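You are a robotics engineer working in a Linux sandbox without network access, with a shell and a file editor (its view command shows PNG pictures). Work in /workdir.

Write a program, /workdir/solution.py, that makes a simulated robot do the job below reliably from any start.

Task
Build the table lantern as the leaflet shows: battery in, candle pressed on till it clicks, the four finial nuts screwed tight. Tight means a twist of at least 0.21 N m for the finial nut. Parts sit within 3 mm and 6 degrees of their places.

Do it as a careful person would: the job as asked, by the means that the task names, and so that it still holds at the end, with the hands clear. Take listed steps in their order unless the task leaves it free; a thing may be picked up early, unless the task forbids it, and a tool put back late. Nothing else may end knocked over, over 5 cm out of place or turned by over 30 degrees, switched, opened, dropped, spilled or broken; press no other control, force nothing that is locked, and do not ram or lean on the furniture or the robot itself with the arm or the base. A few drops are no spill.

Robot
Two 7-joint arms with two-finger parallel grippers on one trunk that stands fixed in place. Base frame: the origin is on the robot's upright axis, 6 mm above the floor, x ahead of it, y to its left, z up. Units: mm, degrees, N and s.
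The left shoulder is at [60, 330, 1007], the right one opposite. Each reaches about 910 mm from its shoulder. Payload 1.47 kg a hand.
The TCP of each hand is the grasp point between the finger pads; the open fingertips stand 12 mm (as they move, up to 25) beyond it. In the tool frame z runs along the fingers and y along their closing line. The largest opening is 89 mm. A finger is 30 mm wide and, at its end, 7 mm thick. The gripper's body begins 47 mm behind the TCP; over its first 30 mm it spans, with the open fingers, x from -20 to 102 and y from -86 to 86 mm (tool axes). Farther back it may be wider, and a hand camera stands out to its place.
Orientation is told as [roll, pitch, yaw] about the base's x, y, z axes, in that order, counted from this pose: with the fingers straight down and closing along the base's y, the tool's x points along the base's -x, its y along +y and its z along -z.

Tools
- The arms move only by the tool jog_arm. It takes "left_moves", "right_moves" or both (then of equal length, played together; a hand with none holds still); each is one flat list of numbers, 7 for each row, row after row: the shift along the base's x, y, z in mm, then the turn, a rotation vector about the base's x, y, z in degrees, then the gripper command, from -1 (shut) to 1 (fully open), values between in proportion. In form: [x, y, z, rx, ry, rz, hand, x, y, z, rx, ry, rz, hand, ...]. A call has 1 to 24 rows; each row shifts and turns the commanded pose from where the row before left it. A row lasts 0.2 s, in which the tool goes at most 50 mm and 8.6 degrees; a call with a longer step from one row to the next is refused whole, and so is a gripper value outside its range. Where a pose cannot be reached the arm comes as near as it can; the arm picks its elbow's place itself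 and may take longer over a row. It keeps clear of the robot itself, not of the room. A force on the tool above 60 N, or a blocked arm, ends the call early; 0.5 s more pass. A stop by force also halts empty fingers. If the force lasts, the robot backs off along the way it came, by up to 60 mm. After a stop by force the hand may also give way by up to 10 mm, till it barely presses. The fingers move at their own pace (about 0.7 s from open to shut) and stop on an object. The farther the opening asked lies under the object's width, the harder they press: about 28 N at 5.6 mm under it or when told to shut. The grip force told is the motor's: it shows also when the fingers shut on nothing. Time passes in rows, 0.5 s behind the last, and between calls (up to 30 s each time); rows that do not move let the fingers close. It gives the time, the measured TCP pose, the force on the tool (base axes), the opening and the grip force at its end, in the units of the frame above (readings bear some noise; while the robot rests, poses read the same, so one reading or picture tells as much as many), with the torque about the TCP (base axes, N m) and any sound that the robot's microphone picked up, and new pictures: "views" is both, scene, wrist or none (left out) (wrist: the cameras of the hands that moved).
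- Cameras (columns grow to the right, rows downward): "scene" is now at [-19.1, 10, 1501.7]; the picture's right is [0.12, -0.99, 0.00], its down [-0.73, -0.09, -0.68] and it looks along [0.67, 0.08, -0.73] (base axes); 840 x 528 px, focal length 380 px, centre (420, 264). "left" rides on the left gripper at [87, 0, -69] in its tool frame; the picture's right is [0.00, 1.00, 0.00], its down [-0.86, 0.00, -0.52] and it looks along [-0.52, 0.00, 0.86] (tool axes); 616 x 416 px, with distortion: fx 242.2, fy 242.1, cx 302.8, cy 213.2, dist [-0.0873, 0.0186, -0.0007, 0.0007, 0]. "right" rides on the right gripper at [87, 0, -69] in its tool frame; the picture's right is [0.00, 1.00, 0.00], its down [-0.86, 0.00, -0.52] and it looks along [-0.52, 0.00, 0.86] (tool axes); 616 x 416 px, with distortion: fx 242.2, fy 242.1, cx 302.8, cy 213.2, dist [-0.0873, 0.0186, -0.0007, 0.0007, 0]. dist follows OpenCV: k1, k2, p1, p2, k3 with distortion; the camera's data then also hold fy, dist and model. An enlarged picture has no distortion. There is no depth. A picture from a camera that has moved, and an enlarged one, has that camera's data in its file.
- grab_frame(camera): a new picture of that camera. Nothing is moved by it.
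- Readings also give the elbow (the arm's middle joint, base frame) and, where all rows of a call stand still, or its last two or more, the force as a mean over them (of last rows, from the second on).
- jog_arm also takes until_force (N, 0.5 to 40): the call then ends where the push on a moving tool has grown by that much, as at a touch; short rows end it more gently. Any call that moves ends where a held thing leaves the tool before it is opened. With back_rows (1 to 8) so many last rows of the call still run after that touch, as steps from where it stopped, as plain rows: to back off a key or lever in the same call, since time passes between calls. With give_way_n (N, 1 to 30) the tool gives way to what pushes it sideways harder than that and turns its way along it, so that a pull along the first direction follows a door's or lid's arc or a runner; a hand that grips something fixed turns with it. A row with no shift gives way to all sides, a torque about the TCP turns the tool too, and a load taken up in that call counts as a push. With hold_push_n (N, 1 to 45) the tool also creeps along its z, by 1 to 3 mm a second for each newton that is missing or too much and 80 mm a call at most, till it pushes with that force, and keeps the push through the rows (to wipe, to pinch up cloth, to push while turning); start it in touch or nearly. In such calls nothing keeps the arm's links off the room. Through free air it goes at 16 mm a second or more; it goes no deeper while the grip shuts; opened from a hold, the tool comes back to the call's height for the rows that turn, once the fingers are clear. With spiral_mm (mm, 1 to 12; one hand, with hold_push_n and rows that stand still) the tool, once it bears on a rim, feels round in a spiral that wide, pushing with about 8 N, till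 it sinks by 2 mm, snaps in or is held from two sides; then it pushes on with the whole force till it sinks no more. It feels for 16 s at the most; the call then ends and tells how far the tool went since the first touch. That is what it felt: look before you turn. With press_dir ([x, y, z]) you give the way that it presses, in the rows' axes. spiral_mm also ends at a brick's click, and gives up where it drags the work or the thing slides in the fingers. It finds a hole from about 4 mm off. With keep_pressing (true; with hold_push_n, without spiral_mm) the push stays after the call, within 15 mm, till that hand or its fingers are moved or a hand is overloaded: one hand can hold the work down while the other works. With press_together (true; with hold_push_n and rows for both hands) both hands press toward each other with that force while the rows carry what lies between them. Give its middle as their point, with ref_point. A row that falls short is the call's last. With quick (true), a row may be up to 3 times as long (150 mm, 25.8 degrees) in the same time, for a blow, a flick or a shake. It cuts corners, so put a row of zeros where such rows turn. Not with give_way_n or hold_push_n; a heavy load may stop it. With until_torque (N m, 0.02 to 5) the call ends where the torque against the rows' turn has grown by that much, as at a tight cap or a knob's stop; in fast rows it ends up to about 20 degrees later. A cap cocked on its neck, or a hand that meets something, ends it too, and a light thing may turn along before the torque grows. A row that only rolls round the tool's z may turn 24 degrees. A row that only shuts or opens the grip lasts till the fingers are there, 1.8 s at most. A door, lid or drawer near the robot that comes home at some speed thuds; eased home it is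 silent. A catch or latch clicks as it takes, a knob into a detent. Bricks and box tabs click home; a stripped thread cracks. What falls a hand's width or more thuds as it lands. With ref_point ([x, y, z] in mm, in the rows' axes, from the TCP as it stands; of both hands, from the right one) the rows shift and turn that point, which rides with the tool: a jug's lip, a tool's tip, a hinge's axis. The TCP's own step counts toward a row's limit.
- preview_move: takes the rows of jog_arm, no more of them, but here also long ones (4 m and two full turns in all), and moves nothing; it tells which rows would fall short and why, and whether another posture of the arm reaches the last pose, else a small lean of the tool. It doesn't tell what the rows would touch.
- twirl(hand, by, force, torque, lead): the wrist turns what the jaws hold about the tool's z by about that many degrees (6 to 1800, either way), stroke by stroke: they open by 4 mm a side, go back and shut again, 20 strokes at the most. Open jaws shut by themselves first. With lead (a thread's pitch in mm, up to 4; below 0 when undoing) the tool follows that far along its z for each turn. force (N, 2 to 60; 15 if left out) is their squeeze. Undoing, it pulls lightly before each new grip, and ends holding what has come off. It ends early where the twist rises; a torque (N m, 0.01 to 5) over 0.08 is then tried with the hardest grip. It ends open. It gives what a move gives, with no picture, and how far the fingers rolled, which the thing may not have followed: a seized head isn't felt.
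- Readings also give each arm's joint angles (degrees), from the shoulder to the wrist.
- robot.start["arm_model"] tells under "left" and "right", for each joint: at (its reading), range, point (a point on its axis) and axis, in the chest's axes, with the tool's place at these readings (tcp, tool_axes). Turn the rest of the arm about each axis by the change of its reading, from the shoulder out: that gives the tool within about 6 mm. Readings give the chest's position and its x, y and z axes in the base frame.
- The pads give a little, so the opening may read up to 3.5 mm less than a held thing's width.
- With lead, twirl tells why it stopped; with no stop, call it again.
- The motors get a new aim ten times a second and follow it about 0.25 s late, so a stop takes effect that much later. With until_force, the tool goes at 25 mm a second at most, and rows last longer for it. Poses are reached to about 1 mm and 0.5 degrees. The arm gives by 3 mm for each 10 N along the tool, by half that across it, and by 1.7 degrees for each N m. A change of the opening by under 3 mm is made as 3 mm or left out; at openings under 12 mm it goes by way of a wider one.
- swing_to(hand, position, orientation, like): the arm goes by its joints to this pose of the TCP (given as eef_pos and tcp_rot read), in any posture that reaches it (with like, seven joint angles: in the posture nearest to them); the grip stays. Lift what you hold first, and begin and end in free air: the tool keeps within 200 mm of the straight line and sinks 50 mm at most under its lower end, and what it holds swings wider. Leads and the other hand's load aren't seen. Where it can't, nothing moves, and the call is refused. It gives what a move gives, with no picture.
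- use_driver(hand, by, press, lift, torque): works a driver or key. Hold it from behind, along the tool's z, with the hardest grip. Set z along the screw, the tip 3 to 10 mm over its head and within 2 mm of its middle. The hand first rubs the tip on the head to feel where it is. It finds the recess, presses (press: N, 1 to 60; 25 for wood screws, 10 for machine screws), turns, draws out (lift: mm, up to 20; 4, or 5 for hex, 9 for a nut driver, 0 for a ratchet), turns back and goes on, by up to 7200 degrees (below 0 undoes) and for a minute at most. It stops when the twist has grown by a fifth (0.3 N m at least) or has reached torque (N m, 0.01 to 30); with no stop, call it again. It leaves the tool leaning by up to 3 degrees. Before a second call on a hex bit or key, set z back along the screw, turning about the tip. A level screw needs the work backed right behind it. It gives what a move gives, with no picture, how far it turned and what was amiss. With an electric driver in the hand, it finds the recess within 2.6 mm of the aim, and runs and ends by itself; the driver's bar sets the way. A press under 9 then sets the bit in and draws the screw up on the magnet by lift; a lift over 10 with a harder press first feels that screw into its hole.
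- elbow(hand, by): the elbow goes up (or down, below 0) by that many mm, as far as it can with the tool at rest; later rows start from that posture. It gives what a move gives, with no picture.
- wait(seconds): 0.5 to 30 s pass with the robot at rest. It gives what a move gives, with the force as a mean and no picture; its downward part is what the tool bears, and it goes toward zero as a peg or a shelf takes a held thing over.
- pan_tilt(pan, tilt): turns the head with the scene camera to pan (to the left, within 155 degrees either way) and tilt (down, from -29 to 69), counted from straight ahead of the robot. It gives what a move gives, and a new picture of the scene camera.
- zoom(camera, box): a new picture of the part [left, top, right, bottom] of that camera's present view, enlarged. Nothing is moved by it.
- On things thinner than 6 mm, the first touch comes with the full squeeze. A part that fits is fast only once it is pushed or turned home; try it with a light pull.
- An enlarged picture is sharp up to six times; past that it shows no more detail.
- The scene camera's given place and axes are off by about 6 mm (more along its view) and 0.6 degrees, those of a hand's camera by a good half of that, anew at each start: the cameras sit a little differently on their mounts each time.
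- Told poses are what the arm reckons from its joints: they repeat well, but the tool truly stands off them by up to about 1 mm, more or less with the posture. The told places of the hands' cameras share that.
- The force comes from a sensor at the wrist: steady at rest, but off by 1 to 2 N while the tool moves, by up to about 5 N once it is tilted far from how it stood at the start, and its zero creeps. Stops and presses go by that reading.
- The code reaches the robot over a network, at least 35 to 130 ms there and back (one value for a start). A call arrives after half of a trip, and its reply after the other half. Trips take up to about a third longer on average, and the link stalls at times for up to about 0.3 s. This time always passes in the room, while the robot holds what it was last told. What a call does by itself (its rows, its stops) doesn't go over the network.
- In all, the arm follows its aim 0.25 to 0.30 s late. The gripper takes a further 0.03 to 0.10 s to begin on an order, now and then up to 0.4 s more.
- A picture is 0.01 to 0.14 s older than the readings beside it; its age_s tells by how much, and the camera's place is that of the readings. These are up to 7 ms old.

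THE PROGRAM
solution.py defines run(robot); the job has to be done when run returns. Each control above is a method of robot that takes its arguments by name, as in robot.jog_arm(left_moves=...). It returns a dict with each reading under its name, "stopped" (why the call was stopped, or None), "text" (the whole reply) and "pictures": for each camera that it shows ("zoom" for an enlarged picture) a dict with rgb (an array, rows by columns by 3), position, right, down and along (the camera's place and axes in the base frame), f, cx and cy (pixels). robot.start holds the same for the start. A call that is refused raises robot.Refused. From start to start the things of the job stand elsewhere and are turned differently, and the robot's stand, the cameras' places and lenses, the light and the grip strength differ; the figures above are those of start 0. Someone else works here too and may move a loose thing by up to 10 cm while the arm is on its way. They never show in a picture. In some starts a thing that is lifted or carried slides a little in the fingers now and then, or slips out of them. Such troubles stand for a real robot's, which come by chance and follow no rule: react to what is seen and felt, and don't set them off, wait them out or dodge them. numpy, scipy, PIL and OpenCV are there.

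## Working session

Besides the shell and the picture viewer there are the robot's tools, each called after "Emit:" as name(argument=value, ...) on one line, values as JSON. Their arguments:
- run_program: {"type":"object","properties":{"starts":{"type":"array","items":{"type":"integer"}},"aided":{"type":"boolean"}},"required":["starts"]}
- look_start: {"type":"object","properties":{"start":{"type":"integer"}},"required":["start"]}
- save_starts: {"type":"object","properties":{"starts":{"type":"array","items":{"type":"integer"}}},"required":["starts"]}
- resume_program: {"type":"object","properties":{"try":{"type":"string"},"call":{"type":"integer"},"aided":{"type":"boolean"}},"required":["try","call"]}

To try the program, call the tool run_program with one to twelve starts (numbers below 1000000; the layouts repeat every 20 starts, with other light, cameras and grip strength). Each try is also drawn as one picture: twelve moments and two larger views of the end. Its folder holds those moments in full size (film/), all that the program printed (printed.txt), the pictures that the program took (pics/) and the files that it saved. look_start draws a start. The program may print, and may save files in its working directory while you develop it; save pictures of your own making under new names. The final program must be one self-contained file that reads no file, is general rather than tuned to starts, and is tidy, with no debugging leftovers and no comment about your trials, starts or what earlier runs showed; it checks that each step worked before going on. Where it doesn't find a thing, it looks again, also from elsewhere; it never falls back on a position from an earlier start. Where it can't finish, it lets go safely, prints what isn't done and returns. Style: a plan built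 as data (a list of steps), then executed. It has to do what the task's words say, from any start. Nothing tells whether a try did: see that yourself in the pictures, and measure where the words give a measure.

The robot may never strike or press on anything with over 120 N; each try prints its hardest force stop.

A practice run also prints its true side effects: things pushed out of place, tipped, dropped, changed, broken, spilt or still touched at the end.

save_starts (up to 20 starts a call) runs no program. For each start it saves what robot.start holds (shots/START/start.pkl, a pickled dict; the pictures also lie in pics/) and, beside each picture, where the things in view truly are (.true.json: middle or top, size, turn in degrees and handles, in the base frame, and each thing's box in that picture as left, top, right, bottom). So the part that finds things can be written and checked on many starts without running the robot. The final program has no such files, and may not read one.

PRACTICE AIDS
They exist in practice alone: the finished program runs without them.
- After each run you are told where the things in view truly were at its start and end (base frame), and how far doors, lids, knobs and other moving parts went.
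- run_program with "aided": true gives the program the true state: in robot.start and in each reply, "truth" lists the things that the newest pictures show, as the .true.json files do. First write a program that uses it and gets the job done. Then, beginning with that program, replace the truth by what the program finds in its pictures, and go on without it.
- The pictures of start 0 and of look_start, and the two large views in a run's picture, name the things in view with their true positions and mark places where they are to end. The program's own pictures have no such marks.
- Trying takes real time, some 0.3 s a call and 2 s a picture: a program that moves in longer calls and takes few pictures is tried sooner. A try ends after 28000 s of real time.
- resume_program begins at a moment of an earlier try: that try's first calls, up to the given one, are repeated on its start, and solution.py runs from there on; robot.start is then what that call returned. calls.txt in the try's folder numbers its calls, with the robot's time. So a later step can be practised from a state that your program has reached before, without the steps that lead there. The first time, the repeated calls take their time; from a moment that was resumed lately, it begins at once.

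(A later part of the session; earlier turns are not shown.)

```bash
cd /workdir/dev; wc -l src/*.py; cat src/00_head.py src/10_geometry.py src/20_kit.py
```

```text
    22 src/00_head.py
   274 src/10_geometry.py
   198 src/20_kit.py
   299 src/30_vision.py
   307 src/40_robot.py
   248 src/50_job.py
   113 src/55_find.py
   182 src/60_take.py
   193 src/65_push.py
   356 src/70_seat.py
    92 src/90_plan.py
  2284 total
"""Builds the table lantern of the leaflet.

Every part is found by fitting its shape to the edges in the cameras' pictures. The job is a list of
steps (PLAN); each step is checked by sight and touch before the next one begins.
"""
import copy
import heapq
import itertools
from dataclasses import dataclass
from functools import cached_property, lru_cache

import cv2
import numpy as np
from numpy.linalg import inv, norm
from scipy.linalg import block_diag
from scipy.ndimage import gaussian_filter, map_coordinates
from scipy.spatial import cKDTree
from scipy.spatial.transform import Rotation

CORNERS = [(1, 1), (1, -1), (-1, -1), (-1, 1)]


# ---------------------------------------------------------------- poses (4 x 4, mm and degrees)

UP = np.array([0.0, 0.0, 1.0])
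DOWN = np.diag([1.0, -1.0, -1.0, 1.0])


def shift(x=0.0, y=0.0, z=0.0):
    pose = np.eye(4)
    pose[:3, 3] = x, y, z
    return pose


def turn(x=0.0, y=0.0, z=0.0):
    pose = np.eye(4)
    pose[:3, :3] = Rotation.from_rotvec([x, y, z], degrees=True).as_matrix()
    return pose


def turn_at(height, **angles):
    return shift(z=height) @ turn(**angles) @ shift(z=-height)


def from_vector(vector):
    return shift(*vector[:3]) @ turn(*vector[3:])


def to_vector(pose):
    return np.r_[pose[:3, 3], Rotation.from_matrix(pose[:3, :3]).as_rotvec(degrees=True)]


def upright(x, y, z, yaw=0.0):
    return shift(x, y, z) @ turn(z=yaw)


def carry(pose, points):
    return np.asarray(points, float) @ pose[:3, :3].T + pose[:3, 3]


def yaw_of(pose):
    return np.degrees(np.arctan2(pose[1, 0], pose[0, 0]))


def tilt_of(pose):
    return np.degrees(np.arccos(np.clip(pose[2, 2], -1, 1)))


def wrap(angle, period=360.0):
    return (angle + period / 2) % period - period / 2


def step_between(start, end):
    """The shift and the rotation vector, in the base's axes, that lead from one pose to another."""
    rotation = Rotation.from_matrix(end[:3, :3] @ start[:3, :3].T)
    return np.r_[end[:3, 3] - start[:3, 3], rotation.as_rotvec(degrees=True)]


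def stepped(pose, step):
    moved = turn(*step[3:]) @ pose
    moved[:3, 3] = pose[:3, 3] + step[:3]
    return moved


def heading(vector):
    return np.degrees(np.arctan2(vector[1], vector[0]))


def lever(points):
    """How points move for each mm and degree of a small step of their frame."""
    moves = np.zeros((len(points), 3, 6))
    moves[:, :, :3] = np.eye(3)
    moves[:, :, 3:] = np.radians(np.cross(np.eye(3), points[:, None]).transpose(0, 2, 1))
    return moves


class Unknown:
    """A pose under estimation. Its prior has six standard deviations: along its axes, and about them at the pivot."""

    def __init__(self, pose=np.eye(4), spread=(0,) * 6):
        self.pose = pose
        self.expect(spread)

    def expect(self, spread, pivot=(0, 0, 0)):
        self.prior, self.spread, self.pivot = self.pose, np.array(spread, float), np.array(pivot, float)
        return self

    def hold_fixed(self):
        return self.expect((0,) * 6)

    @property
    def weights(self):
        moves = np.r_[lever(self.pivot[None])[0], np.eye(6)[3:]]
        return moves.T @ np.diag(np.maximum(self.spread, 1e-5) ** -2) @ moves


# ---------------------------------------------------------------- shapes: edges to look for, solids that hide them

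class Shape:
    def __init__(self, pitch=3.0):
        self.pitch = pitch
        self.edges = np.zeros((0, 7))
        self.cones, self.boxes, self.drums = [], [], []

    def _add(self, points, tangents, weight):
        self.edges = np.r_[self.edges, np.c_[points, tangents, np.full(len(points), weight)]]
        return self

    def _along(self, a, b):
        length = np.linalg.norm(b - a)
        count = max(2, round(length / self.pitch))
        margin = min(0.25, 1.0 / length)
        shares = margin + (1 - 2 * margin) * (np.arange(count) + 0.5) / count
        return a + shares[:, None] * (b - a), np.tile((b - a) / length, (count, 1))

    def line(self, a, b, weight=1.0):
        return self._add(*self._along(np.array(a, float), np.array(b, float)), weight)

    def loop(self, corners, weight=1.0):
        for a, b in zip(corners, corners[1:] + corners[:1]):
            self.line(a, b, weight)
        return self

    def rectangle(self, length, width, z, x=0.0, y=0.0, weight=1.0):
        return self.loop([(x + i * length / 2, y + j * width / 2, z) for i, j in CORNERS], weight)

    def ring(self, radius, z, x=0.0, y=0.0, weight=1.0):
        count = max(14, round(2 * np.pi * radius / self.pitch))
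        angles = 2 * np.pi * np.arange(count) / count
        cos, sin = np.cos(angles), np.sin(angles)
        return self._add(np.c_[x + radius * cos, y + radius * sin, np.full(count, z)], np.c_[-sin, cos, 0 * cos], weight)

    def solid(self, low, high):
        self.boxes.append((np.array(low, float), np.array(high, float)))
        return self

    def block(self, length, width, bottom, top, x=0.0, y=0.0, foot=0.5):
        self.rectangle(length, width, top, x, y).rectangle(length, width, bottom, x, y, foot)
        for i, j in CORNERS:
            self.line((x + i * length / 2, y + j * width / 2, bottom), (x + i * length / 2, y + j * width / 2, top))
        return self.solid((x - length / 2, y - width / 2, bottom), (x + length / 2, y + width / 2, top))

    def lathe(self, profile, x=0.0, y=0.0):
        """A turned body from (radius, height, weight of the edge there) rows, bottom to top."""
        for radius, z, weight in profile:
            if weight:
                self.ring(radius, z, x, y, weight)
        for (r0, z0, _), (r1, z1, _) in zip(profile, profile[1:]):
            if z1 > z0:
                self.cones.append((x, y, r0, z0, r1, z1))
                shares = np.linspace(0, 1, 2 if r0 == r1 else 4)
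                for s, t in zip(shares, shares[1:]):
                    self.drums.append((x, y, r0 + (r1 - r0) * (s if r1 > r0 else t), z0 + (z1 - z0) * s, z0 + (z1 - z0) * t))
        return self

    def include(self, other, pose=np.eye(4)):
        """Adds another shape, upright and turned by quarter turns only."""
        edges = np.c_[carry(pose, other.edges[:, :3]), other.edges[:, 3:6] @ pose[:3, :3].T, other.edges[:, 6]]
        self.edges = np.r_[self.edges, edges]
        for box in other.boxes:
            self.solid(carry(pose, box).min(0), carry(pose, box).max(0))
        rise = pose[2, 3]
        self.cones += [(*carry(pose, (x, y, 0))[:2], r0, z0 + rise, r1, z1 + rise) for x, y, r0, z0, r1, z1 in other.cones]
        self.drums += [(*carry(pose, (x, y, 0))[:2], r, z0 + rise, z1 + rise) for x, y, r, z0, z1 in other.drums]
        return self

    def between(self, low, high):
        """The same solids with only those edges that lie between these two corners."""
        shape = Shape().include(self)
        shape.edges = self.edges[((self.edges[:, :3] > low) & (self.edges[:, :3] < high)).all(1)]
        shape.cones = [(x, y, r0, max(z0, low[2]) if r0 == r1 else z0, r1, z1) for x, y, r0, z0, r1, z1 in self.cones
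                       if low[0] < x < high[0] and low[1] < y < high[1] and low[2] < z1 < high[2]]
        return shape

    def outline(self, eye):
        """Rows of point, tangent and weight: the fixed edges, and the round sides' outlines as seen from eye."""
        rows = [self.edges]
        for x, y, r0, z0, r1, z1 in self.cones:
            cosine = (r0 + (r1 - r0) / (z1 - z0) * (eye[2] - z0)) / max(np.hypot(eye[0] - x, eye[1] - y), 1e-6)
            if abs(cosine) < 0.95 and z1 - z0 > 2.5:
                for side in (-1, 1):
                    angle = np.arctan2(eye[1] - y, eye[0] - x) + side * np.arccos(cosine)
                    out = np.array([np.cos(angle), np.sin(angle), 0.0])
                    points, tangents = self._along(r0 * out + (x, y, z0), r1 * out + (x, y, z1))
                    rows.append(np.c_[points, tangents, np.ones(len(points))])
        return np.concatenate(rows)

    def hits(self, points, rays, grow=0.0):
        """After how many of its lengths each ray from its point meets the solids, each made larger by grow."""
        rays = np.where(np.abs(rays) < 1e-9, 1e-9, rays)
        spans = [(np.ones((1, len(rays))), 0)]
        if self.boxes:
            boxes = np.array(self.boxes)[..., None]
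            enter, leave = 0, np.inf
            for axis in range(3):
                a, b = ((boxes[:, end, axis] + more - points[..., axis]) / rays[:, axis] for end, more in ((0, -grow), (1, grow)))
                enter, leave = np.maximum(enter, np.minimum(a, b)), np.minimum(leave, np.maximum(a, b))
            spans.append((enter, leave))
        if self.drums:
            x, y, radius, bottom, top = np.array(self.drums).T[..., None]
            x, y, flat = points[..., 0] - x, points[..., 1] - y, (rays[:, :2] ** 2).sum(1)
            middle = -(x * rays[:, 0] + y * rays[:, 1]) / flat
            half = np.sqrt(np.maximum(middle ** 2 - (x ** 2 + y ** 2 - (radius + grow) ** 2) / flat, 0))
            a, b = (bottom - grow - points[..., 2]) / rays[:, 2], (top + grow - points[..., 2]) / rays[:, 2]
            spans.append((np.maximum(np.maximum(np.minimum(a, b), middle - half), 0), np.minimum(np.maximum(a, b), middle + half)))
        return np.concatenate([np.where(enter < leave, enter, np.inf) for enter, leave in spans]).min(0)

    def hides(self, points, eye, grow):
        return self.hits(points, eye - points, grow) < 1

    def gaps(self, points):
        """Each point's distance from the solids."""
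        gaps = np.full(len(points), np.inf)
        for low, high in self.boxes:
            gaps = np.minimum(gaps, np.linalg.norm(np.maximum(np.maximum(low - points, points - high), 0), axis=1))
        for x, y, radius, bottom, top in self.drums:
            across = np.maximum(np.hypot(points[:, 0] - x, points[:, 1] - y) - radius, 0)
            gaps = np.minimum(gaps, np.hypot(across, np.maximum(np.maximum(bottom - points[:, 2], points[:, 2] - top), 0)))
        return gaps

    def apart(self, pose, other):
        """How far the shape's corners are apart at these two poses, at most."""
        return norm(carry(pose, self.corners) - carry(other, self.corners), axis=1).max()

    @cached_property
    def skin(self):
        """Points on the edges and the round sides, for telling how near two shapes come."""
        sides = [self.outline(1e4 * way)[len(self.edges):] for way in np.eye(3)[:2]]
        return np.concatenate([self.edges, *sides])[:, :3]

    @cached_property
    def corners(self):
        return np.array(list(itertools.product(*zip(self.skin.min(0), self.skin.max(0)))))


class Body(Unknown):
    """A shape at a pose in the base frame."""

    def __init__(self, shape, pose, spread=(0,) * 6):
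        super().__init__(pose, spread)
        self.shape = shape

    @property
    def place(self):
        return self.pose[:3, 3]

    @property
    def corners(self):
        return carry(self.pose, self.shape.corners)

    @property
    def middle(self):
        return self.corners.mean(0)

    def gaps(self, points):
        return self.shape.gaps(carry(inv(self.pose), points))

    def gap(self, others, enough=30.0):
        """The distance to the nearest of the other bodies, if it is less than enough."""
        gap, low, high = enough, self.corners.min(0), self.corners.max(0)
        for other, corners in ((other, other.corners) for other in others if gap > 0):
            if (np.maximum(low - corners.max(0), corners.min(0) - high) > gap).any():
                continue
            for a, b in ((self, other), (other, self)):
                points = carry(inv(b.pose) @ a.pose, a.shape.skin)
                near = ((points > b.shape.corners[0] - gap) & (points < b.shape.corners[-1] + gap)).all(1)
                if near.any():
                    gap = min(gap, b.shape.gaps(points[near]).min())
        return gap

    def hides(self, points, eye, grow):
        back = inv(self.pose)
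        return self.shape.hides(carry(back, points), carry(back, eye), grow)

    def hits(self, points, rays, grow=0.0):
        return self.shape.hits(carry(inv(self.pose), points), rays @ self.pose[:3, :3], grow)
# ---------------------------------------------------------------- the kit

ROD = 52.0          # the rods stand this far from the base's middle lines
PLATE = 10.0        # thickness of the tray and of the rack


def base_shape():
    shape = Shape(4).block(149, 149, 4, 25.7).rectangle(146.6, 146.6, 30).solid((-73.3, -73.3, 0), (73.3, 73.3, 30))
    shape.include(Shape(2).lathe([(18.5, 30, 0.5), (18.5, 36.5, 1)]).ring(15.5, 36.5))
    for i, j in CORNERS:
        shape.rectangle(23.1, 23.1, 30, i * ROD, j * ROD, 0.5)
        shape.lathe([(3, 30, 0), (3, 187, 0), (2, 188, 0.5)], i * ROD, j * ROD)
    return shape


def post_shape():
    shape = Shape(3).rectangle(7.2, 7.2, 140).solid((-4.3, -4.3, 0), (4.3, 4.3, 140))
    for i, j in CORNERS:
        shape.block(7.6, 7.6, 0, 140, i * 7.15, j * 7.15, foot=1)
    shape.edges[np.abs(shape.edges[:, 5]) > 0.5, 6] = 0.25
    return shape


def board_shape(height):
    shape = Shape(3).block(91, 5, 0, height, foot=1)
    shape.edges[np.abs(shape.edges[:, 4]) > 0.5, 6] = 3
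    return shape


def panel_shape():
    shape = board_shape(99)
    for y in (-2.5, 2.5):
        shape.loop([(37.5 * i, y, 49.5 + 43.5 * j) for i, j in CORNERS], 0.6)
    return shape


def frame_shape():
    shape = Shape(3).rectangle(136, 136, 0, weight=0.5).rectangle(136, 136, 10).ring(34.5, 10)
    quarter = Shape(3).line((68, 68, 0), (68, 68, 10)).ring(3.8, 10, ROD, ROD)
    for x, y in ((34.5, -68), (31, 15), (24.4, 24.4), (15, 31)):
        quarter.solid((x, y, 0), (68, 68, 10))
    for yaw in range(0, 360, 90):
        shape.include(quarter, turn(z=yaw))
    return shape


def tray_shape():
    shape = Shape(5).block(279, 298, 0, PLATE, 5.5, -0.5)
    fittings = Shape(5).block(140, 9, PLATE, PLATE + 8, -57.6, 35).block(140, 9, PLATE, PLATE + 8, -57.6, 118)
    fittings.edges[:, 6] = 0
    for x, y in PINS:
        fittings.lathe([(2.5, PLATE, 0), (2.5, PLATE + 32, 0)], x, y)
    return shape.include(fittings)


def rack_shape():
    shape = Shape(5).block(218, 249, 0, PLATE)
    for x, side in itertools.product(SLOTS, (-1, 1)):
        shape.include(Shape(12).block(6, 226, PLATE, PLATE + 10, x + 6.25 * side, foot=0))
    return shape


@dataclass(eq=False)
class Kind:
    """A kind of part. Heights count from its underside; a board's x runs along its length."""
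    name: str
    shape: Shape
    fold: int           # how many turns about its upright axis leave it as it was (0: it is round)
    store: str          # "tray" or "rack"
    homes: list         # where the kit keeps it in that store
    seats: list         # where it belongs on the base
    gates: tuple        # heights over the seat at which it enters what guides it
    width: float        # between the pads
    play: float         # how much wider the fingers come and go
    tips: float         # height of the fingertips that hold it
    shoulder: float     # height up to which the pads bear on it
    leans: tuple        # leans of the tool with which it may be seated
    grips: tuple = ((0, 0, 0),)     # offsets of the grips
    fall: float = 0     # how far it may slide down by itself where the hand cannot follow
    topples: bool = False
    likenesses: tuple = ()          # turns after which it has nearly the same outline

    @property
    def height(self):
        return self.shape.corners[-1, 2]

    @cached_property
    def turns(self):
        return [turn(z=angle) for angle in range(0, 360, 360 // (self.fold or 12))]

    @cached_property
    def symmetries(self):
        """The turns that leave it as it was; all but the round parts are the same upside down."""
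        return self.turns + [self.inverted @ spin for spin in self.turns if self.fold]

    @cached_property
    def faces(self):
        """Where the pads may bear: a frame with its y along the closing line, spots between the pads, the least bite."""
        half = self.shape.corners[-1, 0] * (self.fold > 0)
        xs, zs = np.linspace(-half, half, 1 + int(half / 1.5)), np.linspace(0, self.shoulder, 31)
        faces = [(np.eye(4), np.array([(x, 0, z) for x in xs for z in zs]), 6 if self.store == "rack" else 3)]
        if self.store == "rack" and self.height < 60:
            faces.append((shift(z=self.height / 2) @ turn(x=90), np.array([(x, y, self.height / 2) for x in xs for y in (-2.5, 2.5)]), 1.5))
        return faces if self.topples or self.store == "rack" else []

    def width_along(self, axis):
        return self.width if abs(axis[2]) < 0.5 else self.height

    @property
    def tumbled(self):
        """How far its pose may be off after a fall."""
        swing = np.degrees(5 / norm(np.ptp(self.shape.corners, axis=0) / 2))
        return 5, 5, 5, swing, swing, 10 * (self.fold > 0)

    @property
    def inverted(self):
        return turn_at(self.height / 2, x=180)

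    def lying(self, yaw):
        """Its pose on its side, with its top toward yaw."""
        return turn(z=yaw) @ shift(-self.height / 2, 0, self.width / 2) @ turn(y=90) @ turn(z=90)


SLOTS = (-75, -25, 25, 75)
PINS = [(x, y) for x in (-104.1, -39.1) for y in (-95, -30)]
RODS = [(ROD, -ROD), (ROD, ROD), (-ROD, -ROD), (-ROD, ROD)]
SIDES = [(ROD, 0, 90), (0, ROD, 0), (0, -ROD, 0), (-ROD, 0, 90)]

BASE = base_shape()
TABLE = Shape(40).block(600, 1400, -30, 0, x=300)
TRAY = tray_shape()
RACK = rack_shape()
BATTERY = Kind("battery", Shape(2).lathe([(15, 0, 0.7), (15, 20, 1)]).ring(5, 21), 0,
               "tray", [shift(117.4, 14.5, PLATE)], [shift(z=30)],
               gates=(6.5,), width=30, play=12, tips=8, shoulder=20, leans=(0, 5, 10), topples=True,
               likenesses=(turn_at(10, y=180),))
CANDLE = Kind("candle", Shape(2).lathe([(22.5, 0, 0.7), (22.5, 55, 1)]).lathe([(1.5, 55, 0), (5, 64.5, 0), (0.6, 79, 0)]), 0,
              "tray", [shift(52.4, 14.5, PLATE)], [shift(z=30)],
              gates=(6.5,), width=45, play=13, tips=26, shoulder=55, leans=(0, 5, 10), topples=True,
              likenesses=(turn_at(27.5, y=180),))
POST = Kind("post", post_shape(), 4,
            "tray", [shift(x, y, PLATE) for x, y in PINS], [shift(x, y, 26) for x, y in RODS],
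            gates=(162, 149, 4), width=22, play=16, tips=110, shoulder=140, leans=(0, 5, 10, 15, 20, 25), topples=True,
            likenesses=(turn(z=22), turn(z=45), turn(z=68)))
SKIRT = Kind("skirt board", board_shape(36), 2,
             "rack", [upright(x, 62, PLATE, 90) for x in SLOTS], [upright(x, y, 30, yaw) for x, y, yaw in SIDES],
             gates=(136,), width=5, play=15, tips=20, shoulder=36, leans=(0, 4, 8), grips=((11, 0, 0),), fall=62)
PANEL = Kind("lattice panel", panel_shape(), 2,
             "rack", [upright(x, -62, PLATE, 90) for x in SLOTS], [upright(x, y, 66, yaw) for x, y, yaw in SIDES],
             gates=(100,), width=5, play=15, tips=78, shoulder=99, leans=(0, 5, 10, 15, 20, 25),
             likenesses=(turn_at(49.5, y=90),))
FRAME = Kind("top frame", frame_shape(), 4,
             "tray", [shift(-57.6, 78, PLATE + 8)], [shift(z=166)],
             gates=(22, 9), width=35, play=19, tips=-4, shoulder=10, leans=(0, 5),
             grips=tuple((0, y, z) for z in (0, 5.5) for y in (51, -51)))
NUT = Kind("finial nut", Shape(1.5).lathe([(11.5, 0, 0.7), (11.5, 15, 1), (6, 18.5, 0), (7.5, 22, 1), (2, 28, 1)]), 0,
           "tray", [shift(x, y, PLATE) for x in (41.4, 101.4) for y in (-116, -56)], [shift(x, y, 176) for x, y in RODS],
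           gates=(12,), width=23, play=13, tips=3, shoulder=15, leans=(0, 5, 10, 15, 20), topples=True,
           likenesses=(turn_at(14, y=180), turn_at(7.5, y=180)))
ROOF = Kind("roof", Shape(3).lathe([(33.5, 0, 0.5), (33.5, 8, 0), (45, 8, 0.7), (45, 10.5, 1), (8, 28, 0), (11, 28, 0.6), (11, 44, 1)]), 0,
            "tray", [shift(92.4, 102, PLATE)], [shift(z=168)],
            gates=(8,), width=22, play=16, tips=29.5, shoulder=44, leans=(0, 4, 8, 12))
KINDS = [BATTERY, CANDLE, POST, SKIRT, PANEL, FRAME, NUT, ROOF]
NUB = BATTERY.shape.between((-6, -6, 20.5), (6, 6, 22))


def stocked(store, shape):
    """The tray or the rack with all its parts at home, as one shape."""
    whole = Shape().include(shape)
    for kind in KINDS:
        for home in kind.homes if kind.store == store else []:
            whole.include(kind.shape, home)
    return whole


class Part(Body):
    def __init__(self, kind, pose):
        super().__init__(kind.shape, pose)
        self.kind = kind

    @property
    def stands(self):
        return tilt_of(self.pose) < (15 if self.kind.store == "rack" and abs(self.pose[2, 0]) < 0.06 else 4.5)

    @property
    def freedom(self):
        """How far its pose may be off while it rests; boards lean a little in their slots."""
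        if not self.stands:
            return np.multiply(self.kind.tumbled, 0.3)
        return 4, 4, 0.5, 3 * (self.kind.store == "rack"), 0, 5 * (self.kind.fold > 0)

    @property
    def swing(self):
        return 5 * (self.kind.fold > 0 or not self.stands)

    @property
    def straightened(self):
        return upright(*self.place, yaw_of(self.pose)) if self.stands else self.pose
```

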